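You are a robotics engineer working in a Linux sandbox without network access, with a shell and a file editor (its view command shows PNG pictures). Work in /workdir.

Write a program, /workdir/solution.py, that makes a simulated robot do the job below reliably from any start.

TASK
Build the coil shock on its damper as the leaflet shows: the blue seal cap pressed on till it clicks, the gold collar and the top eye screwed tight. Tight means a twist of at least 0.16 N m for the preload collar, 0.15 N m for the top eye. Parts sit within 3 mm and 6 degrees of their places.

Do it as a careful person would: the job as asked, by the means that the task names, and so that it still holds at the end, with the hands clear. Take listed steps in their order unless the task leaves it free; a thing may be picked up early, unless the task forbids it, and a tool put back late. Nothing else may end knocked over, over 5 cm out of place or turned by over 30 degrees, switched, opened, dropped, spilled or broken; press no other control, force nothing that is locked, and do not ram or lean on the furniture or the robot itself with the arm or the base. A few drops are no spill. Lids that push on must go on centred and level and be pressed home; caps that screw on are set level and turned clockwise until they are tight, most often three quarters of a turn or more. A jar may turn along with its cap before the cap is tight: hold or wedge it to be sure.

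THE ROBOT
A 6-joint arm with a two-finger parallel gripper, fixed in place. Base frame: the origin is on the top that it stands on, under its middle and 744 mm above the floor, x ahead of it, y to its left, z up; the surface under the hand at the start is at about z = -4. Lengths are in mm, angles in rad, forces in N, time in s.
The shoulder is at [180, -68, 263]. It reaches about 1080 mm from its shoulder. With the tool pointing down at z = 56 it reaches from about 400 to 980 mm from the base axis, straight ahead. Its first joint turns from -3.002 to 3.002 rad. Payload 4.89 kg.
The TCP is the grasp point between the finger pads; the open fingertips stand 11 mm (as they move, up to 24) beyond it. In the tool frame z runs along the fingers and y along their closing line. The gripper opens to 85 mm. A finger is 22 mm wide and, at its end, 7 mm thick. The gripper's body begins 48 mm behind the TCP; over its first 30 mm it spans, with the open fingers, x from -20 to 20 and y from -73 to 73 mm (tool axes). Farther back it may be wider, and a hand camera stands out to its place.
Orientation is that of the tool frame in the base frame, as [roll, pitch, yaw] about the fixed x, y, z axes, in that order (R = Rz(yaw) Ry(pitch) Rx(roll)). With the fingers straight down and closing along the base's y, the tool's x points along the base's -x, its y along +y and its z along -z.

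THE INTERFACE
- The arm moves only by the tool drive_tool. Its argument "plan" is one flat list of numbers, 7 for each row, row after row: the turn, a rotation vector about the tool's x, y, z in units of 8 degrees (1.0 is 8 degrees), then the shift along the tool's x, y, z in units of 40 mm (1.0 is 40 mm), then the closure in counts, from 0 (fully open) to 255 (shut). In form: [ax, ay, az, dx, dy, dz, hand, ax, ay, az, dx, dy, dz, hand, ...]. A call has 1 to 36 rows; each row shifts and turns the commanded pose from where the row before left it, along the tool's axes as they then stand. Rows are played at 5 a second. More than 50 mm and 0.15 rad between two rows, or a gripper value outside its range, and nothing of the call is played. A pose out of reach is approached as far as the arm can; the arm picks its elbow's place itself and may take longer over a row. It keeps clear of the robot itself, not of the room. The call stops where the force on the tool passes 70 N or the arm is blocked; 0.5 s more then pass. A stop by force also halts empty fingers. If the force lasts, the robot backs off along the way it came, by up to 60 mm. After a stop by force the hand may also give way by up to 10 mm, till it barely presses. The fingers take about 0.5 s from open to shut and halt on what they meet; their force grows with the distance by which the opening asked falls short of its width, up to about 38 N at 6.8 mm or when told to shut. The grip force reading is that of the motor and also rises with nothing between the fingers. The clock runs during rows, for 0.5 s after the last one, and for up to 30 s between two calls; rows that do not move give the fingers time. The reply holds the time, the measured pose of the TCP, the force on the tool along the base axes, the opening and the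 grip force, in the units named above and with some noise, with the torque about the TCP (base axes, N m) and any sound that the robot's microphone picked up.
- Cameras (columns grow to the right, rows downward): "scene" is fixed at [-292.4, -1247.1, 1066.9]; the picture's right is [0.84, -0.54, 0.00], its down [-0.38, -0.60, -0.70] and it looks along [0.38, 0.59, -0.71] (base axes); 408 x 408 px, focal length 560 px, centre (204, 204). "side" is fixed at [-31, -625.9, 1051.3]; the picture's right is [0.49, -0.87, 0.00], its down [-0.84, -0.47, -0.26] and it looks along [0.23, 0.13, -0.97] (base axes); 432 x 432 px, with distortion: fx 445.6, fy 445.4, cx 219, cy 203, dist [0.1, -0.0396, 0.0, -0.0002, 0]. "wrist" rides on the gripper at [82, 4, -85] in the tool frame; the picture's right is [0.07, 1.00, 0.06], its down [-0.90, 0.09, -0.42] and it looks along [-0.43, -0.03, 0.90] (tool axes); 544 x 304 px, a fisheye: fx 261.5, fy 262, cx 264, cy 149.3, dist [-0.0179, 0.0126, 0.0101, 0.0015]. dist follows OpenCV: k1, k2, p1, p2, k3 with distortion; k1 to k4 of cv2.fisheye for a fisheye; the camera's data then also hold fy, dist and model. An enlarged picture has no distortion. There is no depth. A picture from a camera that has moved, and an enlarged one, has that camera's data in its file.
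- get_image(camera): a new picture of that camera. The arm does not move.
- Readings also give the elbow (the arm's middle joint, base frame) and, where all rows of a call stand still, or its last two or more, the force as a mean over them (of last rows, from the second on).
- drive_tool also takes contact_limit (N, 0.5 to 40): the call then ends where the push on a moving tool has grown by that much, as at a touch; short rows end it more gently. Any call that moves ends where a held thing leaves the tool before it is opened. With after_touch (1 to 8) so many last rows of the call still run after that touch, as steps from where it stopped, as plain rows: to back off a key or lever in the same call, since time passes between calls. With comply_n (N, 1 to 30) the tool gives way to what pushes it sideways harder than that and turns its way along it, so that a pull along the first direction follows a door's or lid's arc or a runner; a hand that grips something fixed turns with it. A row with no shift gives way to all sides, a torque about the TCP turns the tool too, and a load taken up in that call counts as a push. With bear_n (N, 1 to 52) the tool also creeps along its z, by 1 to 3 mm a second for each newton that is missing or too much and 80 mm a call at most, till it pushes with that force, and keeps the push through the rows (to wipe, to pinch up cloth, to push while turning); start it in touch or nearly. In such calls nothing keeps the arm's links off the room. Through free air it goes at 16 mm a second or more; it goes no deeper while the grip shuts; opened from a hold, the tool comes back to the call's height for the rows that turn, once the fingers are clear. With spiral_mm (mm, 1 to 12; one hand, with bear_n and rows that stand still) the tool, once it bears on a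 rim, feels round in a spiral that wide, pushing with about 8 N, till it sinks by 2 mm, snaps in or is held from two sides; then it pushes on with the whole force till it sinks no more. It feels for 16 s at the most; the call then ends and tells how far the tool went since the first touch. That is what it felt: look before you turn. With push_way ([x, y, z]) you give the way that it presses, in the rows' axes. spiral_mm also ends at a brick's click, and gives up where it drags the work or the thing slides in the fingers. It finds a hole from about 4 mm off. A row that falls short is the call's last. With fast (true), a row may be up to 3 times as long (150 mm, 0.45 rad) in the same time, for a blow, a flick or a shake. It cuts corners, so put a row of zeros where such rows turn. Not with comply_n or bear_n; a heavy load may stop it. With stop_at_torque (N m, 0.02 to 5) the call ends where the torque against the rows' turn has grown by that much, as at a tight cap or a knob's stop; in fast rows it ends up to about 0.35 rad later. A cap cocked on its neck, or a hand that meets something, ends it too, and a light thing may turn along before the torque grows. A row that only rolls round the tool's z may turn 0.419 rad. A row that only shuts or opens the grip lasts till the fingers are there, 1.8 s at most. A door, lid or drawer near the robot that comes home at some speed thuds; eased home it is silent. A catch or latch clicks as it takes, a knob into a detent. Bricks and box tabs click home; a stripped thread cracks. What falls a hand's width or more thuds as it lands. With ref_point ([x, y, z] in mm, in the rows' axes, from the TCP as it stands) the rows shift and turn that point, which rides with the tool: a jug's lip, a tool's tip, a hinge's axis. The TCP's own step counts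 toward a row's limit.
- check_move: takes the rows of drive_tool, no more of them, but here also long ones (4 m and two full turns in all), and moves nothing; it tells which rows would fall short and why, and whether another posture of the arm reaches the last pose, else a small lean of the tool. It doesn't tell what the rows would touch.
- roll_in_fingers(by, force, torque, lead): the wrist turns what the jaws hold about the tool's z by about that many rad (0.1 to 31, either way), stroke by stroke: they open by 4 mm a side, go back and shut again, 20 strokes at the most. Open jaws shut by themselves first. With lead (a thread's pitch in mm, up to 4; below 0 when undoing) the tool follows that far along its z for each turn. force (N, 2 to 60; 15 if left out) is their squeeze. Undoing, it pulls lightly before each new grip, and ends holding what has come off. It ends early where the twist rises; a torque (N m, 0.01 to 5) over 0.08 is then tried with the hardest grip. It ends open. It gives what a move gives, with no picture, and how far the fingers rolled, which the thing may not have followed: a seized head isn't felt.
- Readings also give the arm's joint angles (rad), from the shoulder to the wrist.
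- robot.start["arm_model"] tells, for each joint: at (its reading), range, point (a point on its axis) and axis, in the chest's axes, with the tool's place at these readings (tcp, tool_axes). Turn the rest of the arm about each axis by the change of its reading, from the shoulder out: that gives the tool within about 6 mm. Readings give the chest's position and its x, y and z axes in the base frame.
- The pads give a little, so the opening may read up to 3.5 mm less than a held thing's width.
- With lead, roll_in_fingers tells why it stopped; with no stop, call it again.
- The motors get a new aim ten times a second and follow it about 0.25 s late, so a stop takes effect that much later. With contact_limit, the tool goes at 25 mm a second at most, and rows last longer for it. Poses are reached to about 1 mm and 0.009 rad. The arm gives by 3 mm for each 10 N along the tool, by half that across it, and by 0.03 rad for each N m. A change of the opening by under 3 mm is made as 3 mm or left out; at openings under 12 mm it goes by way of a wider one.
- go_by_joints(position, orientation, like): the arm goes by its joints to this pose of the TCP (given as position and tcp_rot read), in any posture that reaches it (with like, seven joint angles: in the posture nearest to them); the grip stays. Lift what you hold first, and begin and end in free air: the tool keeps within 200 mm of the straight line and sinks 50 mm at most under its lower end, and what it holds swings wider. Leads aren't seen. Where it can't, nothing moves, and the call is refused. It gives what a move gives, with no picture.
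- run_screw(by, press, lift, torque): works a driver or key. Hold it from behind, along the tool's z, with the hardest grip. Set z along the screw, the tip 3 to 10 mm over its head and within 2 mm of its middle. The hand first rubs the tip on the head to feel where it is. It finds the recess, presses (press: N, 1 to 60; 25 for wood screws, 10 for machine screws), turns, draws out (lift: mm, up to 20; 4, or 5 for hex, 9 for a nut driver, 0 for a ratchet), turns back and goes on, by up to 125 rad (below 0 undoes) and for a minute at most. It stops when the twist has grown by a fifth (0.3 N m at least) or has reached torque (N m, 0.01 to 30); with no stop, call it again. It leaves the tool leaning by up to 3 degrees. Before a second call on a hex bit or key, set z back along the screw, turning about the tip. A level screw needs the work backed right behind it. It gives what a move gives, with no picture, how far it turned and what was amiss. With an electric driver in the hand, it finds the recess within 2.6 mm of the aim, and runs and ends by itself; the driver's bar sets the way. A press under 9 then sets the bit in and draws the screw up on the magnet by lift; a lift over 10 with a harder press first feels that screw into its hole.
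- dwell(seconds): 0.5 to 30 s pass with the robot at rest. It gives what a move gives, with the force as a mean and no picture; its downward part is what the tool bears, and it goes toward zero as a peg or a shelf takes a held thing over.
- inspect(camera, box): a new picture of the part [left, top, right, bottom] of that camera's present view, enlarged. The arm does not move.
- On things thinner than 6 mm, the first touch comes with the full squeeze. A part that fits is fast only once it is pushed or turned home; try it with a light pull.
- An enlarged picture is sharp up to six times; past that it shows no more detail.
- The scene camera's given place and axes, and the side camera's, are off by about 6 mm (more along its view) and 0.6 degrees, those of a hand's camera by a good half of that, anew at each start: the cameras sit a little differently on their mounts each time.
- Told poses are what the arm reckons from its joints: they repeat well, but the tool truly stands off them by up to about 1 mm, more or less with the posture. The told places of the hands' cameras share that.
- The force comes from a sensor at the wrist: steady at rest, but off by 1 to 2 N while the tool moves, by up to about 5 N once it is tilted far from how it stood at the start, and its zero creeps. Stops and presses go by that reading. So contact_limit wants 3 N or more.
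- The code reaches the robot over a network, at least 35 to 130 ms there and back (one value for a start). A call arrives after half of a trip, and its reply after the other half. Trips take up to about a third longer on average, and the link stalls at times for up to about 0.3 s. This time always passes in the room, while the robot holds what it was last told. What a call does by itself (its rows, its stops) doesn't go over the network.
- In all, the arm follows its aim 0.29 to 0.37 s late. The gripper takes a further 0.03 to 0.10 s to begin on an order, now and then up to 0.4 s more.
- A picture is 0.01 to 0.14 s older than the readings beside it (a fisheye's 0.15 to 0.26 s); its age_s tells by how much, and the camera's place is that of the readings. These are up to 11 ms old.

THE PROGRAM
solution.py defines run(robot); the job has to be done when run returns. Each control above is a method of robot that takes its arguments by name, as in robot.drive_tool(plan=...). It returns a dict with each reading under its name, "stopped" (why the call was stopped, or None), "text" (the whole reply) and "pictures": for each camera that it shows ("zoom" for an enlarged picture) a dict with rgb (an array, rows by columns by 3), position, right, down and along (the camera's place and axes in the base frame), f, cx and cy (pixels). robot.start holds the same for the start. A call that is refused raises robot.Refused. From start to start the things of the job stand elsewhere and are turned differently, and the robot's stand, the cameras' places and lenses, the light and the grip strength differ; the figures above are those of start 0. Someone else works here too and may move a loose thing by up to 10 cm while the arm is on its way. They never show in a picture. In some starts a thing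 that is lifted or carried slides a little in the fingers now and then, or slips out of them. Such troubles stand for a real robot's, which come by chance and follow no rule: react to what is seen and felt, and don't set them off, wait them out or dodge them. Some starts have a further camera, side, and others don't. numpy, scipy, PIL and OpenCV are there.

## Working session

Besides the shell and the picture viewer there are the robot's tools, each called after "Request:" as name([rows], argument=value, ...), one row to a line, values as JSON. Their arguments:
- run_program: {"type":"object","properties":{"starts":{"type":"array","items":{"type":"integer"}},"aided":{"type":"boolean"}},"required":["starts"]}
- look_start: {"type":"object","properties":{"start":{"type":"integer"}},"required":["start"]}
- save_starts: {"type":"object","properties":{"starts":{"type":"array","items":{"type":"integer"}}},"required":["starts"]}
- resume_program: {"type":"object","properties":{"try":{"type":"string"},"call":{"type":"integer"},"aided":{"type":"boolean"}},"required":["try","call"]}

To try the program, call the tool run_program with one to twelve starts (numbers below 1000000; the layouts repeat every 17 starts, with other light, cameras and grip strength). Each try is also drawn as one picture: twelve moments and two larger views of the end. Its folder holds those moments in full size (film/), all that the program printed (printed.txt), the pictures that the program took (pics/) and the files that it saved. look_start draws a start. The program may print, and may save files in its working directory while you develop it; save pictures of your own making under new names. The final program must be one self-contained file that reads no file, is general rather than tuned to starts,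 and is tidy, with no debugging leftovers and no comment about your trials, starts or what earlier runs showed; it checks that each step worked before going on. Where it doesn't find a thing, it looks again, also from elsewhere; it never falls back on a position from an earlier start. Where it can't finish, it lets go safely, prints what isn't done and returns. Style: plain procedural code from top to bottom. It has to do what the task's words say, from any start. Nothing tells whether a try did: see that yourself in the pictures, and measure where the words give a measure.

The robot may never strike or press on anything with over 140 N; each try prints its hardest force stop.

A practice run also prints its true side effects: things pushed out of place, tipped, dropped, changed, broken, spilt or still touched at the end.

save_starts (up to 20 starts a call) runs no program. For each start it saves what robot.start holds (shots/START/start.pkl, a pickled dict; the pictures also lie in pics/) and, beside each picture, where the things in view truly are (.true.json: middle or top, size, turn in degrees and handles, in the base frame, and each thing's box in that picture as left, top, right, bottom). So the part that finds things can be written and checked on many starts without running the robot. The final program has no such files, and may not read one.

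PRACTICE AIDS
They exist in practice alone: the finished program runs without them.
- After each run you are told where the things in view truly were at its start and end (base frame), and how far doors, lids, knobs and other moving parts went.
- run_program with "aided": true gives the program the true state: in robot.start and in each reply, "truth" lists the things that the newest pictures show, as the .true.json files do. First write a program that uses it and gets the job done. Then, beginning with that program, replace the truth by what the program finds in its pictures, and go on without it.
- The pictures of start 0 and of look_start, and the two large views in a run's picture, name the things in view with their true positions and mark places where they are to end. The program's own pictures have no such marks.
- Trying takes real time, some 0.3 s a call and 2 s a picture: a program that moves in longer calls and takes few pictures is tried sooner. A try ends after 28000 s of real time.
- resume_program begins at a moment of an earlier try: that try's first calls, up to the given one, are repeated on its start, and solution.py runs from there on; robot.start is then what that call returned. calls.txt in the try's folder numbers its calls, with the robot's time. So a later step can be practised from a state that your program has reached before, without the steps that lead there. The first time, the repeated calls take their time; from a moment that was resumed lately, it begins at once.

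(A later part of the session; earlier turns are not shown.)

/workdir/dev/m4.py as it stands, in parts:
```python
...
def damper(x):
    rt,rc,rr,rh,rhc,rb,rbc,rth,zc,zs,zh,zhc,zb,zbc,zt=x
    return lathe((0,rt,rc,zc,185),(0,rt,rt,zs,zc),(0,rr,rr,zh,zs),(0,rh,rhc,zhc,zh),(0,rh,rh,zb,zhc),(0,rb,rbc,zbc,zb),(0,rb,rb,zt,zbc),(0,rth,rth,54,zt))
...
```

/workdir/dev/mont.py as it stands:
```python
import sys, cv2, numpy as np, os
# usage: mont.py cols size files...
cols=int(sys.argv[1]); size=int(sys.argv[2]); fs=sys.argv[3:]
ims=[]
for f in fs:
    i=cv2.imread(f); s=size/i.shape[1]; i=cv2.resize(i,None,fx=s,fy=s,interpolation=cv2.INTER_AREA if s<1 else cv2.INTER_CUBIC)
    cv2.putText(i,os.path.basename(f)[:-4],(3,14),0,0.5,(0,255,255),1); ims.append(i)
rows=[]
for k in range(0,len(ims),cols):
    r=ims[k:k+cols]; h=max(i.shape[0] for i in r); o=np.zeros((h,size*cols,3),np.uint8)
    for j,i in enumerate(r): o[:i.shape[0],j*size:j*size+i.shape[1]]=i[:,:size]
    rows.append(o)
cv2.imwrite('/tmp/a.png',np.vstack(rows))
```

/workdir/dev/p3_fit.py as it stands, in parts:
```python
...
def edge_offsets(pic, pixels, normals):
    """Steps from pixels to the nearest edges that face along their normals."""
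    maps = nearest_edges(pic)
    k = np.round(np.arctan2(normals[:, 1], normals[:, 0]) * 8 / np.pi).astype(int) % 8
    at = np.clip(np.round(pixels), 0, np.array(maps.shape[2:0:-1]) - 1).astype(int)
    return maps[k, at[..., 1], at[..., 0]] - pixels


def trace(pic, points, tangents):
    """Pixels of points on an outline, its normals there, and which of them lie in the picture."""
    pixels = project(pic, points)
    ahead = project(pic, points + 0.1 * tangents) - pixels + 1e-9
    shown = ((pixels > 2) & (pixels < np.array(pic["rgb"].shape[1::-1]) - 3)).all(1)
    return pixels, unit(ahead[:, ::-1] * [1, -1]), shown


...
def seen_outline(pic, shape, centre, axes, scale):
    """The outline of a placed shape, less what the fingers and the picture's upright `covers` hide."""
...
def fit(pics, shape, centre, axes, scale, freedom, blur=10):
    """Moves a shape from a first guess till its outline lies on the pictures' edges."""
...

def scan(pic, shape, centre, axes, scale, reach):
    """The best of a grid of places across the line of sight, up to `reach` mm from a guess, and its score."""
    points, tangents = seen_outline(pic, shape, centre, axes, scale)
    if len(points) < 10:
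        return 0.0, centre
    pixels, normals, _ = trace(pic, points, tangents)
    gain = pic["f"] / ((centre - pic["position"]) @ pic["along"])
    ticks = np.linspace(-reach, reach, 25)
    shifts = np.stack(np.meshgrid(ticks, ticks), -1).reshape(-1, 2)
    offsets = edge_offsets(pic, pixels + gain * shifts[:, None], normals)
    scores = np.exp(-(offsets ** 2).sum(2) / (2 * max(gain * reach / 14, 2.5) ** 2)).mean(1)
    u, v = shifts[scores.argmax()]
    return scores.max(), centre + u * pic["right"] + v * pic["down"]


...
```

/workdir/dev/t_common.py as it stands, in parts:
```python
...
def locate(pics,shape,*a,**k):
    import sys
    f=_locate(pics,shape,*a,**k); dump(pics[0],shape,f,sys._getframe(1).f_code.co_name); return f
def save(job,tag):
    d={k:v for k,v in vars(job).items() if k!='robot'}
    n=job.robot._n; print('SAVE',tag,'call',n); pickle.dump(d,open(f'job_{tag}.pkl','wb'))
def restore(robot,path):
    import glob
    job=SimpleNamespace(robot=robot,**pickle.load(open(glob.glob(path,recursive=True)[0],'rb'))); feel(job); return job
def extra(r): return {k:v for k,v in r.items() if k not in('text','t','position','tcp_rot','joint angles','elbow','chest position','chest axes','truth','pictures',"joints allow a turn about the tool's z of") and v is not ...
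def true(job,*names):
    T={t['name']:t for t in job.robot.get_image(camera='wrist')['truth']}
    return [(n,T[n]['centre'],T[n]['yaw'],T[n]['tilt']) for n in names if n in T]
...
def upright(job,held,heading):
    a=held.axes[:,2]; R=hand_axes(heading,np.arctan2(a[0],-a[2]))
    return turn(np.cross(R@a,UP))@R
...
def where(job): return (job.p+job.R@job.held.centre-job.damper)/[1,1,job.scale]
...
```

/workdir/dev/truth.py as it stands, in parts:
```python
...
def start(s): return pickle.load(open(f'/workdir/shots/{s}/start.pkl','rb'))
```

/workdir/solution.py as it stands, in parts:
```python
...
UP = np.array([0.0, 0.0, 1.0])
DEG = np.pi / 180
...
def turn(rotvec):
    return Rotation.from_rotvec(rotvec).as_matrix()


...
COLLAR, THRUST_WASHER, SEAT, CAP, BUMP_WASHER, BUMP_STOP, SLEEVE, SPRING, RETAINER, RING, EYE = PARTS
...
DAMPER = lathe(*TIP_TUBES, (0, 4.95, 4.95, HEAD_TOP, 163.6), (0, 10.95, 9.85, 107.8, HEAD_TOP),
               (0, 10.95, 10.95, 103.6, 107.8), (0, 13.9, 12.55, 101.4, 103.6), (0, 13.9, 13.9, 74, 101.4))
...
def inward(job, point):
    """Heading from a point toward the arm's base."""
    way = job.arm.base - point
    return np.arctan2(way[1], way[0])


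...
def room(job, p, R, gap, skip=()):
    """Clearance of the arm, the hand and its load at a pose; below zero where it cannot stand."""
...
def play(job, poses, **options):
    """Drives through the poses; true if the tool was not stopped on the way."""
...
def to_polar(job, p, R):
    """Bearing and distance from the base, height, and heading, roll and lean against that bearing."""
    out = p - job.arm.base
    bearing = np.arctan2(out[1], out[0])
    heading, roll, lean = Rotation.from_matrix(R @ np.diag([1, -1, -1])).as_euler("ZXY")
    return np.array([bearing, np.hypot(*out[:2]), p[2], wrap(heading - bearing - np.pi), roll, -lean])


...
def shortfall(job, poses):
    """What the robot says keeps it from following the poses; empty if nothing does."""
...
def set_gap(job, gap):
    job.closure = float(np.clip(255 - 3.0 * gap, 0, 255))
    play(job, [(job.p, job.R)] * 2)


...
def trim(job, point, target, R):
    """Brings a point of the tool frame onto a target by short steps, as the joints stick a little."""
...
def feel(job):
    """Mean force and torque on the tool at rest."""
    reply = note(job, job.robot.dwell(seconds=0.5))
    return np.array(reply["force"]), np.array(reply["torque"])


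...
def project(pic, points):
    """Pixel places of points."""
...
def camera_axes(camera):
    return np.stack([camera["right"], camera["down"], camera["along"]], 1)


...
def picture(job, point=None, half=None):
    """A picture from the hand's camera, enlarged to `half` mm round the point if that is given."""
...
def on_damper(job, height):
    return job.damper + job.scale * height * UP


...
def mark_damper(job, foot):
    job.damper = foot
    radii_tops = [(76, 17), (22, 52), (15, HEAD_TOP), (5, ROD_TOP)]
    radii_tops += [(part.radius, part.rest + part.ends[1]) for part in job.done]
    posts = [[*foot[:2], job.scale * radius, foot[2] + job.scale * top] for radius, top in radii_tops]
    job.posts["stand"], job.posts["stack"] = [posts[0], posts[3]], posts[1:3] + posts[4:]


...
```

```bash
cd /workdir && ls; ls runs runs/012_start0; cat runs/012_start0/printed.txt; cat runs/012_start0/calls.txt | cut -c1-150 | tail -30
```

```text
dev
pics
runs
shots
solution.py
start0
runs:
002_start0
003_start0
004_start0
005_start0
007_start0
008_start0
008_start3
008_start4
008_start5
008_start6
008_start8
009_start0
010_start0
011_start0
012_start0

runs/012_start0:
calls.txt
film
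film.png
fit001_calibrate_camera_0.95.jpg
fit002_sight_rod_0.85.jpg
fit003_recognise_0.80.jpg
fit004_pick_up_0.77.jpg
fit005_sight_held_0.76.jpg
fit006_sight_rod_0.67.jpg
job_collar_down.pkl
pics
printed.txt
solution.py
cal True [ 84.64   6.39 -92.93]
rod True [ 213.92 -451.11   -3.31]
preload collar seen [ 247.27 -620.54   12.03] [ 0.01 -0.    1.  ] 0.8
  held [-8.02 -0.   16.83] 48.1 37.2
  in hand [-7.74  0.01 16.97] [0.29 0.01 0.15] [-0.29  0.09 -0.46] 0.76
  rod True [ 213.49 -451.35   -3.34]
  down 170 True [  0.09  -0.24 170.76] F [-0.5  0.2 -0.4]  []
  down 118 True [  0.29   0.36 118.56] F [ 0.4 -0.1 -0.5]  []
  down 100 True [ 0.29  0.26 99.46] F [ 0.4  1.  -1. ]  []
  down 85 True [ 0.29  0.16 84.86] F [-0.1  0.6 -0.4]  []
  down 50 False [ 0.88 -0.15 80.46] F [-0.3  0.5 -0.5]  ['stopped in row 4']
[('shock damper', [214.0, -451.0, 89.0], 175.0, 0), ('preload collar', [214.0, -451.0, 76.0], 94.0, 0)]
SAVE collar_down call 42
0 True [ 0.68 -0.14 80.26] [-0.5  0.5 -1.2] [0.12 0.1  0.15] {'force': [-1.0, -3.1, 0.2], 'torque': [0.11, 0.06, -0.06], 'finger_gap': 48.1, 'grasp_force': 37.1}
1 True [ 0.76 -0.1  80.07] [-1.   1.7 -0.7] [-0.03  0.1   0.2 ] {'force': [-1.5, -1.6, 0.3], 'torque': [0.0, 0.09, 0.04], 'finger_gap': 48.1, 'grasp_force': 37.3}
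2 True [ 0.47 -0.2  80.07] [-0.7  1.4 -6.9] [0.1  0.11 0.28] {'force': [-0.5, -1.6, -4.4], 'torque': [0.02, 0.12, 0.09], 'finger_gap': 48.1, 'grasp_force': 37.1}
3 True [ 0.21 -0.03 79.85] [-0.1  1.4 -7. ] [0.09 0.13 0.38] {'force': [0.0, -2.1, -5.8], 'torque': [0.06, 0.16, 0.21], 'finger_gap': 48.1, 'grasp_force': 37.0}
4 True [ 0.41  0.06 80.05] [-0.7  2.4 -7.1] [0.02 0.06 0.31] {'force': [-0.9, -0.9, -5.6], 'torque': [0.04, 0.13, 0.17], 'finger_gap': 48.1, 'grasp_force': 37.4}
5 True [ 0.16  0.17 80.13] [-0.6  3.7 -7.5] [-0.08  0.03  0.23] {'force': [-0.3, 0.5, -5.9], 'torque': [-0.03, 0.06, 0.09], 'finger_gap': 48.1, 'grasp_force': 37.2}
6 False [ 0.22  0.29 79.83] [-0.5  3.7 -7.6] [-0.11  0.01  0.22] {'force': [-0.6, 0.2, -6.3], 'torque': [-0.07, 0.06, 0.06], 'finger_gap': 48.1, 'grasp_force': 37.4, 'out of reach, approached as far as the arm can': "row 2 (row 2: the arm would meet the robot's body; short by 1.0 mm and 0.087 rad)"}
[('shock damper', [214.0, -451.0, 89.0], 175.0, 0), ('preload collar', [214.0, -451.0, 76.0], -1.0, 0)]
27 30.9 s drive_tool
28 32.0 s drive_tool
29 33.2 s drive_tool
30 34.2 s dwell
31 36.1 s drive_tool
32 37.2 s dwell
33 40.7 s drive_tool
34 41.8 s dwell
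35 43.5 s drive_tool
36 44.6 s dwell
37 46.1 s drive_tool
38 47.2 s dwell
39 48.6 s drive_tool
40 49.7 s dwell
41 49.7 s get_image
42 51.1 s drive_tool
43 52.1 s dwell
44 53.4 s drive_tool
45 54.5 s dwell
46 55.8 s drive_tool
47 56.9 s dwell
48 58.2 s drive_tool
49 59.3 s dwell
50 60.6 s drive_tool
51 61.7 s dwell
52 63.0 s drive_tool
53 64.1 s dwell
54 65.2 s drive_tool
55 66.2 s dwell
56 66.4 s get_image
```

View /workdir/start0/pics/000_scene.png

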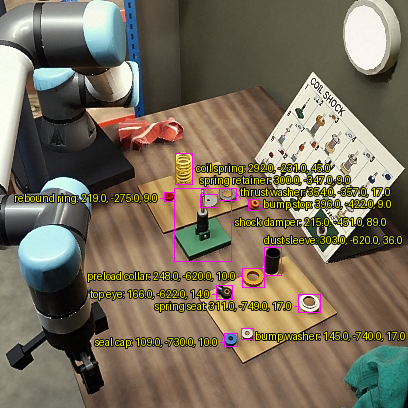

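```bash
cd /workdir && cat > dev/t_b.py <<'EOF'
def swing(job, centre, angle, lead=0.0, step=0.1):
    poses=[]
    for a in np.linspace(0, angle, int(abs(angle)/step)+2)[1:]:
        pose=(centre+turn(a*UP)@(job.p-centre)+lead*a/(2*np.pi)*UP, turn(a*UP)@job.R)
        if room(job,*pose,job.gap,['stack','stand'])<6: break
        poses.append(pose)
    while poses and shortfall(job,poses): del poses[-2:]
    return poses
def head(job): return round(to_polar(job,job.p,job.R)[3]/DEG,1)
def run(robot):
    job=restore(robot,'/workdir/runs/012_start0/**/job_collar_down.pkl')
    for k in range(7):
        c=job.p+job.R@job.held.centre
        poses=swing(job,c,-3.5,3.0)[:-1]
        ok=play(job,poses,stop_at_torque=0.5); e=extra(job.reply); F,M=feel(job)
        set_gap(job,62); F1,M1=feel(job)
        print(k,ok,head(job),where(job),'dF',F-F1,'dM',M-M1+np.cross(job.p-c,F-F1)/1000,'open',F1,M1,e)
        print(true(job,'shock damper','preload collar'))
        if not ok: break
        c=job.p+job.R@job.held.centre
        play(job,swing(job,c,3.5)[:-1]); F1,M1=feel(job); set_gap(job,39); F,M=feel(job)
        print('  regrip',head(job),where(job),job.gap,'open',F1,M1,'d',F-F1,M-M1)
    save(job,'collar_end')
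EOF
cat dev/p[0-9]_*.py dev/t_common.py dev/t_b.py > solution.py
```

```text
(no output)
```

Request:
resume_program(try="012_start0", call=41, aided=true)

```text
start 0: the program ran to its end; ended at 212 s after 86 calls; force stops 0; side effects: sh collar is still touched; picture: runs/013_start0/film.png
truly, at the start (base frame, mm): shock damper middle [215.0, -451.0, 89.0], turned 175.0 degrees; thrust washer middle [354.0, -357.0, 17.0], turned -104.0 degrees; spring seat middle [311.0, -749.0, 17.0], turned -48.0 degrees; bump washer middle [145.0, -740.0, 17.0], turned 99.0 degrees; bump stop middle [396.0, -422.0, 9.0], turned 38.0 degrees; dust sleeve middle [303.0, -620.0, 36.0], turned 52.0 degrees; coil spring middle [292.0, -231.0, 45.0], turned -177.0 degrees; spring retainer middle [300.0, -347.0, 9.0], turned -177.0 degrees; rebound ring middle [219.0, -275.0, 9.0], turned -123.0 degrees; preload collar middle [248.0, -620.0, 10.0], turned 1.0 degrees; seal cap middle [109.0, -730.0, 10.0], turned -2.0 degrees; top eye middle [166.0, -622.0, 14.0], turned 29.0 degrees
truly, at the end (base frame, mm): shock damper middle [214.0, -447.0, 89.0], turned 172.0 degrees; thrust washer middle [354.0, -357.0, 17.0], turned -104.0 degrees; spring seat middle [311.0, -749.0, 17.0], turned -48.0 degrees; bump washer middle [145.0, -740.0, 17.0], turned 99.0 degrees; bump stop middle [396.0, -422.0, 9.0], turned 38.0 degrees; dust sleeve middle [303.0, -620.0, 36.0], turned 52.0 degrees; coil spring middle [292.0, -231.0, 45.0], turned -177.0 degrees; spring retainer middle [300.0, -347.0, 9.0], turned -177.0 degrees; rebound ring middle [219.0, -275.0, 9.0], turned -123.0 degrees; preload collar middle [214.0, -447.0, 71.0], turned -85.0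 degrees; seal cap middle [109.0, -730.0, 10.0], turned -2.0 degrees; top eye middle [165.0, -622.0, 14.0], turned 29.0 degrees; spring board middle [281.0, -298.0, 8.0], turned -98.0 degrees; collar board middle [233.0, -697.0, 8.0], turned -93.0 degrees; shock leaflet middle [567.0, -488.0, 129.0], turned -102.0 degrees
finger_gap': 49.6, 'grasp_force': 36.6}
[('shock damper', [213.0, -450.0, 89.0], 174.0, 0), ('preload collar', [213.0, -450.0, 75.0], 168.0, 0)]
  regrip 105.0 [ 1.1   3.34 79.92] 48.1 open [ 0.9 -2.5  0.4] [ 0.28 -0.1  -0.33] d [ 4.1 -3.6  1.2] [-0.19 -0.22  0.09]
2 True -87.1 [-3.17  2.01 78.86] dF [-7.7 -2.7  2. ] dM [-0.29 -0.15 -0.01] open [ 1.2 -0.4 -1.1] [0.02 0.06 0.09] {'force': [-6.1, -3.5, 0.9], 'torque': [-0.31, 0.02, 0.13], 'finger_gap': 48.1, 'grasp_force': 37.3}
[('shock damper', [213.0, -449.0, 89.0], 173.0, 0), ('preload collar', [213.0, -449.0, 74.0], -27.0, 0)]
  regrip 104.8 [ 0.78  4.06 77.9 ] 49.6 open [ 1.1 -2.9  0.1] [ 0.28 -0.04 -0.38] d [ 1.7 -1.7  0.8] [-0.05 -0.03  0.11]
3 True -87.5 [-2.62  2.82 77.08] dF [-9.4 -1.2  0. ] dM [-0.33 -0.1   0.03] open [ 1.2 -0.4 -0.6] [-0.01  0.11  0.09] {'force': [-8.1, -1.7, -0.4], 'torque': [-0.4, 0.15, 0.16], 'finger_gap': 49.6, 'grasp_force': 36.5}
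[('shock damper', [213.0, -448.0, 89.0], 173.0, 0), ('preload collar', [213.0, -448.0, 73.0], 136.0, 0)]
  regrip 105.0 [-0.62  3.48 75.74] 48.5 open [ 1.3 -2.8 -0.3] [ 0.26  0.   -0.39] d [ 3.  -3.2  0.6] [ 0.08 -0.08  0.05]
4 True -87.6 [-1.09  3.52 74.7 ] dF [-3.7  1.5  1.8] dM [-0.23 -0.11  0.05] open [ 0.8 -0.3 -1.3] [0.02 0.   0.07] {'force': [-2.8, 1.1, 0.9], 'torque': [-0.19, -0.04, 0.14], 'finger_gap': 48.5, 'grasp_force': 37.5}
[('shock damper', [213.0, -448.0, 89.0], 173.0, 0), ('preload collar', [213.0, -448.0, 72.0], -58.0, 0)]
  regrip 104.7 [ 0.71  4.66 73.37] 49.6 open [ 0.8 -3.   0.3] [ 0.33 -0.1  -0.38] d [ 0.4 -0.1  0. ] [ 0.    0.03 -0.01]
5 True -87.9 [-1.38  4.73 72.21] dF [-6.6  3.4  0. ] dM [-0.19  0.01  0.1 ] open [ 1.  -0.3 -1.2] [0.01 0.04 0.07] {'force': [-8.1, 4.4, -1.0], 'torque': [-0.2, 0.15, 0.2], 'finger_gap': 49.6, 'grasp_force': 34.2}
[('shock damper', [214.0, -446.0, 89.0], 172.0, 0), ('preload collar', [214.0, -446.0, 72.0], 106.0, 0)]
  regrip 104.5 [ 0.07  4.62 71.49] 48.5 open [ 0.3 -2.8  0. ] [ 0.29 -0.11 -0.33] d [-2.3  2.2  1.8] [ 0.04 -0.04 -0.08]
6 True -87.6 [ 0.64  4.94 70.34] dF [-2.9  5.1 -0.3] dM [-0.19 -0.11 -0.01] open [ 1.1 -0.2 -0.2] [-0.04  0.15  0.07] {'force': [-1.9, 4.4, 0.0], 'torque': [-0.14, 0.11, 0.14], 'finger_gap': 48.5, 'grasp_force': 36.9}
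[('shock damper', [214.0, -446.0, 89.0], 172.0, 0), ('preload collar', [214.0, -446.0, 71.0], -87.0, 0)]
  regrip 104.7 [ 0.25  4.2  69.24] 49.6 open [ 1.3 -2.7 -0.1] [ 0.25 -0.03 -0.38] d [-3.   3.1  1.3] [0.05 0.03 0.03]
SAVE collar_end call 87
```

```bash
cd /workdir && head -5 runs/013_start0/printed.txt; cat runs/013_start0/calls.txt | sed -n 40,70p
```

```text
0 True -87.6 [ 0.24  0.11 80.05] dF [-3.3 -2.1 -1.5] dM [0.04 0.   0.01] open [ 1.3 -0.4 -1.6] [0.03 0.01 0.11] {'force': [-1.9, -2.8, -3.0], 'torque': [0.04, 0.06, 0.11], 'finger_gap': 48.1, 'grasp_force': 37.6}
[('shock damper', [214.0, -451.0, 89.0], 175.0, 0), ('preload collar', [214.0, -451.0, 76.0], 5.0, 0)]
  regrip 104.8 [ 1.73  1.47 80.71] 49.6 open [ 0.3 -2.6 -0.2] [ 0.23 -0.09 -0.3 ] d [ 3.2 -5.1  1.4] [ 0.04 -0.06  0.05]
1 True -87.7 [-1.62  0.87 79.74] dF [-3.3 -8.5  0. ] dM [0.09 0.03 0.06] open [ 1.  -0.2 -1.3] [0.   0.02 0.06] {'force': [-2.9, -8.9, -1.4], 'torque': [-0.04, 0.08, 0.03], 'finger_gap': 49.6, 'grasp_force': 36.6}
[('shock damper', [213.0, -450.0, 89.0], 174.0, 0), ('preload collar', [213.0, -450.0, 75.0], 168.0, 0)]
40 49.7 s dwell
41 49.7 s get_image
42 50.8 s dwell
43 50.9 s check_move
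44 51.0 s check_move
45 51.0 s check_move
46 51.1 s check_move
47 51.1 s check_move
48 51.2 s check_move
49 51.2 s check_move
50 51.3 s check_move
51 51.4 s check_move
52 55.3 s drive_tool
53 56.4 s dwell
54 58.1 s drive_tool
55 59.2 s dwell
56 59.2 s get_image
57 59.3 s check_move
58 67.0 s drive_tool
59 68.1 s dwell
60 69.4 s drive_tool
61 70.5 s dwell
62 70.6 s check_move
63 78.3 s drive_tool
64 79.3 s dwell
65 81.5 s drive_tool
66 82.6 s dwell
67 82.6 s get_image
68 82.7 s check_move
69 90.4 s drive_tool
70 91.5 s dwell
```

```bash
cd /workdir && python3 - <<'EOF'
import re
s=open('dev/t_b.py').read()
s=s[:s.index('def run(robot)')]+'''
def sight_head(job):
    pic=picture(job,on_damper(job,100),40)
    f=locate([pic],DAMPER,[(job.damper,np.eye(3))],job.scale,8,[2,2,0,0,0,0,0]); mark_damper(job,f.centre)
    pic['covers']=[(DAMPER,job.damper)]
    g=locate([pic],COLLAR.shape,[(on_damper(job,z),np.eye(3)) for z in range(50,84,2)],job.scale,0.5,[0.1,0.1,2,0,0,0,0])
    print('  head',f.centre,round(f.score,2),'collar',(g.centre-job.damper)/job.scale,round(g.score,2))
    return np.r_[job.damper[:2],g.centre[2]]
def run(robot):
    job=restore(robot,'/workdir/runs/013_start0/**/job_collar_end.pkl')
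    set_gap(job,62)
    for k in range(16):
        c=sight_head(job); trim(job,job.held.centre,c,upright(job,job.held,inward(job,job.p)+head(job)*DEG))
        set_gap(job,39)
        poses=swing(job,c,-3.5,1.5)[:-1]
        ok=play(job,poses,stop_at_torque=0.5); e=extra(job.reply); F,M=feel(job); w=where(job)
        if not ok: save(job,'collar_stop')
        set_gap(job,62); F1,M1=feel(job)
        print(k,ok,head(job),w,'dF',F-F1,'dM',M-M1+np.cross(job.p-c,F-F1)/1000,'' if ok else e)
        print(true(job,'shock damper','preload collar'))
        if not ok: break
        play(job,swing(job,c,3.5)[:-1])
    save(job,'collar_end')
'''
open('dev/t_b.py','w').write(s)
EOF
cat dev/p[0-9]_*.py dev/t_common.py dev/t_b.py > solution.py; tail -2 runs/013_start0/calls.txt
```

```text
126 210.7 s drive_tool
127 211.7 s dwell
```

```bash
cd /workdir && sed -i "s|n=job.robot._n; print('SAVE',tag,'call',n);|print('SAVE',tag,'t',job.reply['t']);|" dev/t_common.py && cat dev/p[0-9]_*.py dev/t_common.py dev/t_b.py > solution.py
```

```text
(no output)
```

Request:
resume_program(try="013_start0", call=127, aided=true)

```text
start 0: the program ran to its end; ended at 226 s after 12 calls; force stops 0; side effects: the hand isn't clear of sh damper; picture: runs/014_start0/film.png
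truly, at the start (base frame, mm): shock damper middle [215.0, -451.0, 89.0], turned 175.0 degrees; thrust washer middle [354.0, -357.0, 17.0], turned -104.0 degrees; spring seat middle [311.0, -749.0, 17.0], turned -48.0 degrees; bump washer middle [145.0, -740.0, 17.0], turned 99.0 degrees; bump stop middle [396.0, -422.0, 9.0], turned 38.0 degrees; dust sleeve middle [303.0, -620.0, 36.0], turned 52.0 degrees; coil spring middle [292.0, -231.0, 45.0], turned -177.0 degrees; spring retainer middle [300.0, -347.0, 9.0], turned -177.0 degrees; rebound ring middle [219.0, -275.0, 9.0], turned -123.0 degrees; preload collar middle [248.0, -620.0, 10.0], turned 1.0 degrees; seal cap middle [109.0, -730.0, 10.0], turned -2.0 degrees; top eye middle [166.0, -622.0, 14.0], turned 29.0 degrees
truly, at the end (base frame, mm): shock damper middle [212.0, -445.0, 89.0], turned 171.0 degrees; thrust washer middle [354.0, -357.0, 17.0], turned -104.0 degrees; spring seat middle [311.0, -749.0, 17.0], turned -48.0 degrees; bump washer middle [145.0, -740.0, 17.0], turned 99.0 degrees; bump stop middle [396.0, -422.0, 9.0], turned 38.0 degrees; dust sleeve middle [303.0, -620.0, 36.0], turned 52.0 degrees; coil spring middle [292.0, -231.0, 45.0], turned -177.0 degrees; spring retainer middle [300.0, -347.0, 9.0], turned -177.0 degrees; rebound ring middle [219.0, -275.0, 9.0], turned -123.0 degrees; preload collar middle [212.0, -445.0, 70.0], turned -162.0 degrees; seal cap middle [109.0, -730.0, 10.0], turned -2.0 degrees; top eye middle [165.0, -622.0, 14.0], turned 29.0 degrees; spring board middle [281.0, -298.0, 8.0], turned -98.0 degrees; collar board middle [233.0, -697.0, 8.0], turned -93.0 degrees; shock leaflet middle [567.0, -488.0, 129.0], turned -102.0 degrees
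  head [ 213.51 -443.64   -7.01] 0.21 collar [ 0.72 -0.55 84.21] 0.32
SAVE collar_stop t 223.9
0 False 14.1 [-2.1  -0.14 88.59] dF [-1.5 -0.6  2.5] dM [ 0.03 -0.04 -0.01] {'stopped': 'stopped in row 17: the held thing left the tool; the commanded pose is now the measured one', 'force': [-0.1, -4.9, 3.2], 'torque': [0.11, -0.09, -0.34], 'finger_gap': 38.9, 'grasp_force': 0.1, 'stopped in row 17': 'the held thing left the tool; the commanded pose is now the measured one'}
[('shock damper', [212.0, -445.0, 89.0], 171.0, 0), ('preload collar', [212.0, -445.0, 70.0], -162.0, 0)]
SAVE collar_end t 226.3
```

```bash
cd /workdir && cat runs/014_start0/printed.txt; ls runs/014_start0
```

```text
  head [ 213.51 -443.64   -7.01] 0.21 collar [ 0.72 -0.55 84.21] 0.32
SAVE collar_stop t 223.9
0 False 14.1 [-2.1  -0.14 88.59] dF [-1.5 -0.6  2.5] dM [ 0.03 -0.04 -0.01] {'stopped': 'stopped in row 17: the held thing left the tool; the commanded pose is now the measured one', 'force': [-0.1, -4.9, 3.2], 'torque': [0.11, -0.09, -0.34], 'finger_gap': 38.9, 'grasp_force': 0.1, 'stopped in row 17': 'the held thing left the tool; the commanded pose is now the measured one'}
[('shock damper', [212.0, -445.0, 89.0], 171.0, 0), ('preload collar', [212.0, -445.0, 70.0], -162.0, 0)]
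SAVE collar_end t 226.3
calls.txt
film
film.png
fit001_sight_head_0.21.jpg
fit002_sight_head_0.32.jpg
job_collar_end.pkl
job_collar_stop.pkl
pics
printed.txt
solution.py
```

```bash
cd /workdir && ls runs/014_start0/pics; python3 dev/mont.py 2 544 runs/014_start0/fit00*.jpg
```

```text
156_zoom.json
156_zoom.png
166_wrist.json
166_wrist.png
```

View /tmp/a.png

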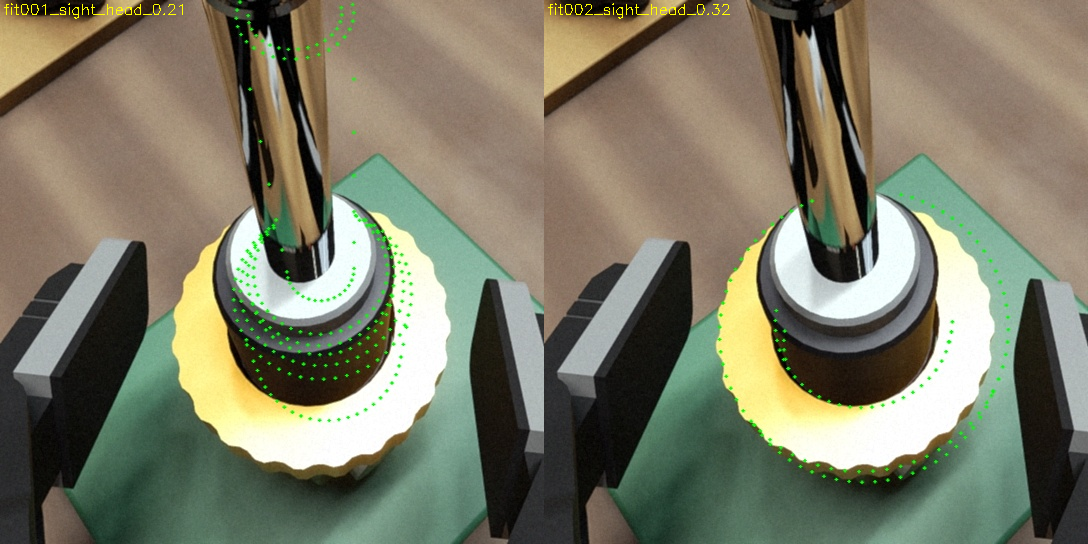

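```bash
cd /workdir && python3 - <<'EOF'
s=open('dev/p3_fit.py').read()
s=s[:s.index('def scan(')]+'''def scan(pic, shape, centre, axes, scale, reach, ways):
    """The best of a grid of places up to `reach` mm from a guess along two ways, and its score."""
    points, tangents = seen_outline(pic, shape, centre, axes, scale)
    if len(points) < 10:
        return 0.0, centre
    pixels, normals, _ = trace(pic, points, tangents)
    gain = pic["f"] / np.median((points - pic["position"]) @ pic["along"])
    ticks = np.linspace(-reach, reach, 25 if reach > 1 else 1 if reach == 0 else 5)
    shifts = np.stack(np.meshgrid(ticks, ticks), -1).reshape(-1, 2) @ ways
    offsets = edge_offsets(pic, project(pic, points + shifts[:, None]), normals)
    scores = np.exp(-(offsets ** 2).sum(2) / (2 * max(gain * reach / 14, 2.5) ** 2)).mean(1)
    return scores.max(), centre + shifts[scores.argmax()]


def locate(pics, shape, guesses, scale, reach, freedom, keep=4):
    """The best fit from the most promising of several guesses (centre, axes), searched in the first picture."""
    ways = camera_axes(pics[0]).T[:2] if freedom[2] else np.eye(3)[:2]
    starts = sorted(((*scan(pics[0], shape, centre, axes, scale, reach, ways), axes) for centre, axes in guesses),
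                    key=lambda start: -start[0])
    return max((fit(pics, shape, centre, axes, scale, freedom) for _, centre, axes in starts[:keep]),
               key=lambda found: found.score)
'''
open('dev/p3_fit.py','w').write(s)
EOF
cat dev/p[0-9]_*.py dev/t_common.py dev/t_b.py > solution.py
```

```text
(no output)
```

Request:
resume_program(try="013_start0", call=127, aided=true)

```text
start 0: the program ran to its end; ended at 272 s after 35 calls; force stops 0; side effects: the hand isn't clear of sh damper; picture: runs/015_start0/film.png
truly, at the start (base frame, mm): shock damper middle [215.0, -451.0, 89.0], turned 175.0 degrees; thrust washer middle [354.0, -357.0, 17.0], turned -104.0 degrees; spring seat middle [311.0, -749.0, 17.0], turned -48.0 degrees; bump washer middle [145.0, -740.0, 17.0], turned 99.0 degrees; bump stop middle [396.0, -422.0, 9.0], turned 38.0 degrees; dust sleeve middle [303.0, -620.0, 36.0], turned 52.0 degrees; coil spring middle [292.0, -231.0, 45.0], turned -177.0 degrees; spring retainer middle [300.0, -347.0, 9.0], turned -177.0 degrees; rebound ring middle [219.0, -275.0, 9.0], turned -123.0 degrees; preload collar middle [248.0, -620.0, 10.0], turned 1.0 degrees; seal cap middle [109.0, -730.0, 10.0], turned -2.0 degrees; top eye middle [166.0, -622.0, 14.0], turned 29.0 degrees
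truly, at the end (base frame, mm): shock damper middle [214.0, -446.0, 89.0], turned 171.0 degrees; spring seat middle [311.0, -749.0, 17.0], turned -48.0 degrees; bump washer middle [145.0, -740.0, 17.0], turned 99.0 degrees; bump stop middle [396.0, -422.0, 9.0], turned 38.0 degrees; dust sleeve middle [303.0, -620.0, 36.0], turned 52.0 degrees; coil spring middle [292.0, -231.0, 45.0], turned -177.0 degrees; spring retainer middle [300.0, -347.0, 9.0], turned -177.0 degrees; rebound ring middle [219.0, -275.0, 9.0], turned -123.0 degrees; preload collar middle [214.0, -446.0, 69.0], turned -147.0 degrees; seal cap middle [109.0, -730.0, 10.0], turned -2.0 degrees; top eye middle [165.0, -622.0, 14.0], turned 29.0 degrees; spring board middle [281.0, -298.0, 8.0], turned -98.0 degrees; collar board middle [233.0, -697.0, 8.0], turned -93.0 degrees; shock leaflet middle [567.0, -488.0, 129.0], turned -102.0 degrees
  head [ 214.16 -446.71   -3.34] 0.66 collar [ 0.14  0.24 75.03] 0.73
0 True -87.8 [-0.52 -0.05 74.65] dF [-4.9  1.7 -3.7] dM [-0.07  0.13  0.06] 
[('shock damper', [214.0, -447.0, 89.0], 172.0, 0), ('preload collar', [214.0, -447.0, 70.0], 81.0, 0)]
  head [ 213.95 -446.9    -3.34] 0.67 collar [ 0.07  0.11 73.83] 0.72
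1 True -87.9 [ 0.24  0.36 73.58] dF [-0.5  4.8  0.2] dM [-0.08  0.01 -0.02] 
[('shock damper', [214.0, -446.0, 89.0], 172.0, 0), ('preload collar', [214.0, -446.0, 69.0], -114.0, 0)]
  head [ 214.68 -446.79   -3.34] 0.69 collar [-0.11 -0.01 72.84] 0.74
SAVE collar_stop t 269.1
2 False 57.3 [ 0.27  0.45 72.93] dF [ 1.3 -0.9  0.4] dM [-0.01 -0.07 -0.29] {'stopped': 'stopped in row 10: the torque grew by the amount asked; the commanded pose is now the measured one', 'force': [0.5, -4.4, 0.3], 'torque': [0.24, -0.2, -0.78], 'finger_gap': 48.1, 'grasp_force': 30.6, 'stopped in row 10': 'the torque grew by the amount asked; the commanded pose is now the measured one'}
[('shock damper', [214.0, -446.0, 89.0], 171.0, 0), ('preload collar', [214.0, -446.0, 69.0], -147.0, 0)]
SAVE collar_end t 271.4
```

```bash
cd /workdir && cat runs/015_start0/printed.txt; ls runs/015_start0
```

```text
  head [ 214.16 -446.71   -3.34] 0.66 collar [ 0.14  0.24 75.03] 0.73
0 True -87.8 [-0.52 -0.05 74.65] dF [-4.9  1.7 -3.7] dM [-0.07  0.13  0.06] 
[('shock damper', [214.0, -447.0, 89.0], 172.0, 0), ('preload collar', [214.0, -447.0, 70.0], 81.0, 0)]
  head [ 213.95 -446.9    -3.34] 0.67 collar [ 0.07  0.11 73.83] 0.72
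1 True -87.9 [ 0.24  0.36 73.58] dF [-0.5  4.8  0.2] dM [-0.08  0.01 -0.02] 
[('shock damper', [214.0, -446.0, 89.0], 172.0, 0), ('preload collar', [214.0, -446.0, 69.0], -114.0, 0)]
  head [ 214.68 -446.79   -3.34] 0.69 collar [-0.11 -0.01 72.84] 0.74
SAVE collar_stop t 269.1
2 False 57.3 [ 0.27  0.45 72.93] dF [ 1.3 -0.9  0.4] dM [-0.01 -0.07 -0.29] {'stopped': 'stopped in row 10: the torque grew by the amount asked; the commanded pose is now the measured one', 'force': [0.5, -4.4, 0.3], 'torque': [0.24, -0.2, -0.78], 'finger_gap': 48.1, 'grasp_force': 30.6, 'stopped in row 10': 'the torque grew by the amount asked; the commanded pose is now the measured one'}
[('shock damper', [214.0, -446.0, 89.0], 171.0, 0), ('preload collar', [214.0, -446.0, 69.0], -147.0, 0)]
SAVE collar_end t 271.4
calls.txt
film
film.png
fit001_sight_head_0.66.jpg
fit002_sight_head_0.73.jpg
fit003_sight_head_0.67.jpg
fit004_sight_head_0.72.jpg
fit005_sight_head_0.69.jpg
fit006_sight_head_0.74.jpg
job_collar_end.pkl
job_collar_stop.pkl
pics
printed.txt
solution.py
```

```bash
cd /workdir && tail -12 runs/015_start0/calls.txt; python3 - <<'EOF'
s=open('dev/t_b.py').read()
open('dev/t_common.py','a').write(s[:s.index('def run(robot)')])
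open('dev/t_b.py','w').write('''
def run(robot):
    job=restore(robot,'/workdir/runs/015_start0/**/job_collar_stop.pkl')
    c=job.p+job.R@job.held.centre
    F0,M0=feel(job); print(F0,M0,true(job,'shock damper','preload collar'))
    for k in range(26):
        a=-(8 if k<3 else 2.5)*DEG
        ok=play(job,[(c+turn(a*UP)@(job.p-c),turn(a*UP)@job.R)]); e=extra(job.reply); F,M=feel(job)
        print(k,head(job),F-F0,M+np.cross(job.p-c,F-F0)/1000,job.gap,job.reply['grasp_force'],[t[2] for t in true(job,'shock damper','preload collar')],{k:v for k,v in e.items() if k not in('force','torque','finger_gap','grasp_force')})
    set_gap(job,62); print(feel(job))
''')
EOF
cat dev/p[0-9]_*.py dev/t_common.py dev/t_b.py > solution.py
```

```text
151 259.9 s drive_tool
152 260.0 s inspect
153 261.4 s drive_tool
154 262.5 s drive_tool
155 263.6 s drive_tool
156 265.0 s drive_tool
157 265.1 s check_move
158 268.0 s drive_tool
159 269.1 s dwell
160 270.4 s drive_tool
161 271.4 s dwell
162 271.5 s get_image
```

Request:
resume_program(try="015_start0", call=156, aided=true)

```text
start 0: the program ran to its end; ended at 324 s after 83 calls; force stops 0; side effects: the hand isn't clear of sh damper; picture: runs/016_start0/film.png
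truly, at the start (base frame, mm): shock damper middle [215.0, -451.0, 89.0], turned 175.0 degrees; thrust washer middle [354.0, -357.0, 17.0], turned -104.0 degrees; spring seat middle [311.0, -749.0, 17.0], turned -48.0 degrees; bump washer middle [145.0, -740.0, 17.0], turned 99.0 degrees; bump stop middle [396.0, -422.0, 9.0], turned 38.0 degrees; dust sleeve middle [303.0, -620.0, 36.0], turned 52.0 degrees; coil spring middle [292.0, -231.0, 45.0], turned -177.0 degrees; spring retainer middle [300.0, -347.0, 9.0], turned -177.0 degrees; rebound ring middle [219.0, -275.0, 9.0], turned -123.0 degrees; preload collar middle [248.0, -620.0, 10.0], turned 1.0 degrees; seal cap middle [109.0, -730.0, 10.0], turned -2.0 degrees; top eye middle [166.0, -622.0, 14.0], turned 29.0 degrees
truly, at the end (base frame, mm): shock damper middle [213.0, -446.0, 89.0], turned 160.0 degrees; thrust washer middle [354.0, -357.0, 17.0], turned -104.0 degrees; spring seat middle [311.0, -749.0, 17.0], turned -48.0 degrees; bump washer middle [145.0, -740.0, 17.0], turned 99.0 degrees; bump stop middle [396.0, -422.0, 9.0], turned 38.0 degrees; dust sleeve middle [303.0, -620.0, 36.0], turned 52.0 degrees; coil spring middle [292.0, -231.0, 45.0], turned -177.0 degrees; spring retainer middle [300.0, -347.0, 9.0], turned -177.0 degrees; rebound ring middle [219.0, -275.0, 9.0], turned -123.0 degrees; preload collar middle [213.0, -446.0, 69.0], turned -159.0 degrees; seal cap middle [109.0, -730.0, 10.0], turned -2.0 degrees; top eye middle [165.0, -622.0, 14.0], turned 29.0 degrees; spring board middle [281.0, -298.0, 8.0], turned -98.0 degrees; collar board middle [233.0, -697.0, 8.0], turned -93.0 degrees; shock leaflet middle [567.0, -488.0, 129.0], turned -102.0 degrees
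[ 2.3 -3.4  1.2] [ 0.33 -0.19 -0.3 ] [('shock damper', [214.0, -446.0, 89.0], 172.0, 0), ('preload collar', [214.0, -446.0, 69.0], -113.0, 0)]
0 96.5 [ 0.3  2.4 -1. ] [ 0.18 -0.17 -0.25] 49.6 36.5 [172.0, -121.0] {}
1 88.7 [ 0.5  2.2 -0.6] [ 0.24 -0.16 -0.28] 49.6 35.8 [172.0, -129.0] {}
2 80.9 [-2.6  1.  -0.1] [ 0.29 -0.26 -0.18] 49.6 36.5 [172.0, -137.0] {}
3 78.5 [-1.6  3.6  0.3] [ 0.18 -0.19 -0.11] 49.6 36.1 [172.0, -139.0] {}
4 76.2 [-3.3  0.7  0.3] [ 0.15 -0.35 -0.09] 49.6 36.0 [172.0, -142.0] {}
5 73.5 [-1.5  2.8 -0.2] [ 0.1  -0.17 -0.18] 49.6 36.1 [172.0, -144.0] {}
6 71.2 [-3.1  0.3 -0.6] [ 0.25 -0.19 -0.15] 49.6 36.2 [172.0, -146.0] {}
7 68.4 [-1.4  0.6 -0.2] [ 0.31 -0.23 -0.17] 49.2 35.2 [172.0, -147.0] {}
8 66.1 [ 1.   1.  -0.2] [ 0.28 -0.27 -0.26] 49.2 33.9 [172.0, -147.0] {}
9 63.3 [-3.1 -0.1  0. ] [ 0.28 -0.24 -0.35] 48.8 33.3 [172.0, -147.0] {}
10 61.0 [-1.2 -1.1 -0.5] [ 0.33 -0.21 -0.37] 48.1 31.4 [172.0, -147.0] {}
11 59.0 [-0.5  1.7 -0.4] [ 0.23 -0.22 -0.07] 48.1 31.1 [172.0, -147.0] {}
12 57.0 [-2.8  0.2  0.1] [ 0.34 -0.33  0.2 ] 48.1 30.4 [172.0, -147.0] {}
13 54.9 [-1.4  0.6  0. ] [ 0.33 -0.19  0.42] 48.1 30.8 [170.0, -148.0] {}
14 52.0 [-2.9  1.1  0.3] [ 0.37 -0.34  0.15] 48.5 32.0 [168.0, -150.0] {}
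15 49.9 [-0.9  0.6 -0.1] [ 0.32 -0.12  0.38] 48.5 32.3 [168.0, -151.0] {}
16 47.5 [-2.   0.8 -0.1] [ 0.29 -0.1   0.34] 48.8 32.5 [166.0, -152.0] {}
17 44.7 [-2.9  0.2  0.4] [ 0.5  -0.32  0.36] 48.8 33.6 [164.0, -154.0] {}
18 42.6 [-2.1  0.9  0.4] [ 0.43 -0.31  0.43] 48.8 33.9 [163.0, -155.0] {}
19 39.7 [-2.8  0.3 -0.1] [ 0.47 -0.28  0.19] 49.2 35.1 [161.0, -157.0] {}
20 37.3 [-2.7  0.5  0.1] [ 0.47 -0.3   0.16] 49.2 35.5 [160.0, -159.0] {}
21 35.0 [-4.8  2.5  0.7] [ 0.39 -0.2   0.36] 49.2 35.5 [160.0, -159.0] {}
22 32.2 [-5.1  3.8  1. ] [ 0.34 -0.27  0.23] 49.6 36.1 [160.0, -159.0] {}
23 29.2 [-5.1  2.2 -0.4] [ 0.42 -0.28 -0.1 ] 49.2 36.1 [160.0, -159.0] {}
24 26.6 [-4.  -0.7  0.1] [ 0.11 -0.17 -0.19] 49.2 35.1 [160.0, -159.0] {}
25 24.1 [-0.2 -1.1  0.3] [ 0.05 -0.17 -0.21] 48.8 33.8 [160.0, -159.0] {}
(array([-0.6, -3.4,  1.3]), array([ 0.13, -0.14, -0.41]))
```

```bash
cd /workdir && cat runs/016_start0/printed.txt
```

```text
[ 2.3 -3.4  1.2] [ 0.33 -0.19 -0.3 ] [('shock damper', [214.0, -446.0, 89.0], 172.0, 0), ('preload collar', [214.0, -446.0, 69.0], -113.0, 0)]
0 96.5 [ 0.3  2.4 -1. ] [ 0.18 -0.17 -0.25] 49.6 36.5 [172.0, -121.0] {}
1 88.7 [ 0.5  2.2 -0.6] [ 0.24 -0.16 -0.28] 49.6 35.8 [172.0, -129.0] {}
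2 80.9 [-2.6  1.  -0.1] [ 0.29 -0.26 -0.18] 49.6 36.5 [172.0, -137.0] {}
3 78.5 [-1.6  3.6  0.3] [ 0.18 -0.19 -0.11] 49.6 36.1 [172.0, -139.0] {}
4 76.2 [-3.3  0.7  0.3] [ 0.15 -0.35 -0.09] 49.6 36.0 [172.0, -142.0] {}
5 73.5 [-1.5  2.8 -0.2] [ 0.1  -0.17 -0.18] 49.6 36.1 [172.0, -144.0] {}
6 71.2 [-3.1  0.3 -0.6] [ 0.25 -0.19 -0.15] 49.6 36.2 [172.0, -146.0] {}
7 68.4 [-1.4  0.6 -0.2] [ 0.31 -0.23 -0.17] 49.2 35.2 [172.0, -147.0] {}
8 66.1 [ 1.   1.  -0.2] [ 0.28 -0.27 -0.26] 49.2 33.9 [172.0, -147.0] {}
9 63.3 [-3.1 -0.1  0. ] [ 0.28 -0.24 -0.35] 48.8 33.3 [172.0, -147.0] {}
10 61.0 [-1.2 -1.1 -0.5] [ 0.33 -0.21 -0.37] 48.1 31.4 [172.0, -147.0] {}
11 59.0 [-0.5  1.7 -0.4] [ 0.23 -0.22 -0.07] 48.1 31.1 [172.0, -147.0] {}
12 57.0 [-2.8  0.2  0.1] [ 0.34 -0.33  0.2 ] 48.1 30.4 [172.0, -147.0] {}
13 54.9 [-1.4  0.6  0. ] [ 0.33 -0.19  0.42] 48.1 30.8 [170.0, -148.0] {}
14 52.0 [-2.9  1.1  0.3] [ 0.37 -0.34  0.15] 48.5 32.0 [168.0, -150.0] {}
15 49.9 [-0.9  0.6 -0.1] [ 0.32 -0.12  0.38] 48.5 32.3 [168.0, -151.0] {}
16 47.5 [-2.   0.8 -0.1] [ 0.29 -0.1   0.34] 48.8 32.5 [166.0, -152.0] {}
17 44.7 [-2.9  0.2  0.4] [ 0.5  -0.32  0.36] 48.8 33.6 [164.0, -154.0] {}
18 42.6 [-2.1  0.9  0.4] [ 0.43 -0.31  0.43] 48.8 33.9 [163.0, -155.0] {}
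19 39.7 [-2.8  0.3 -0.1] [ 0.47 -0.28  0.19] 49.2 35.1 [161.0, -157.0] {}
20 37.3 [-2.7  0.5  0.1] [ 0.47 -0.3   0.16] 49.2 35.5 [160.0, -159.0] {}
21 35.0 [-4.8  2.5  0.7] [ 0.39 -0.2   0.36] 49.2 35.5 [160.0, -159.0] {}
22 32.2 [-5.1  3.8  1. ] [ 0.34 -0.27  0.23] 49.6 36.1 [160.0, -159.0] {}
23 29.2 [-5.1  2.2 -0.4] [ 0.42 -0.28 -0.1 ] 49.2 36.1 [160.0, -159.0] {}
24 26.6 [-4.  -0.7  0.1] [ 0.11 -0.17 -0.19] 49.2 35.1 [160.0, -159.0] {}
25 24.1 [-0.2 -1.1  0.3] [ 0.05 -0.17 -0.21] 48.8 33.8 [160.0, -159.0] {}
(array([-0.6, -3.4,  1.3]), array([ 0.13, -0.14, -0.41]))
```

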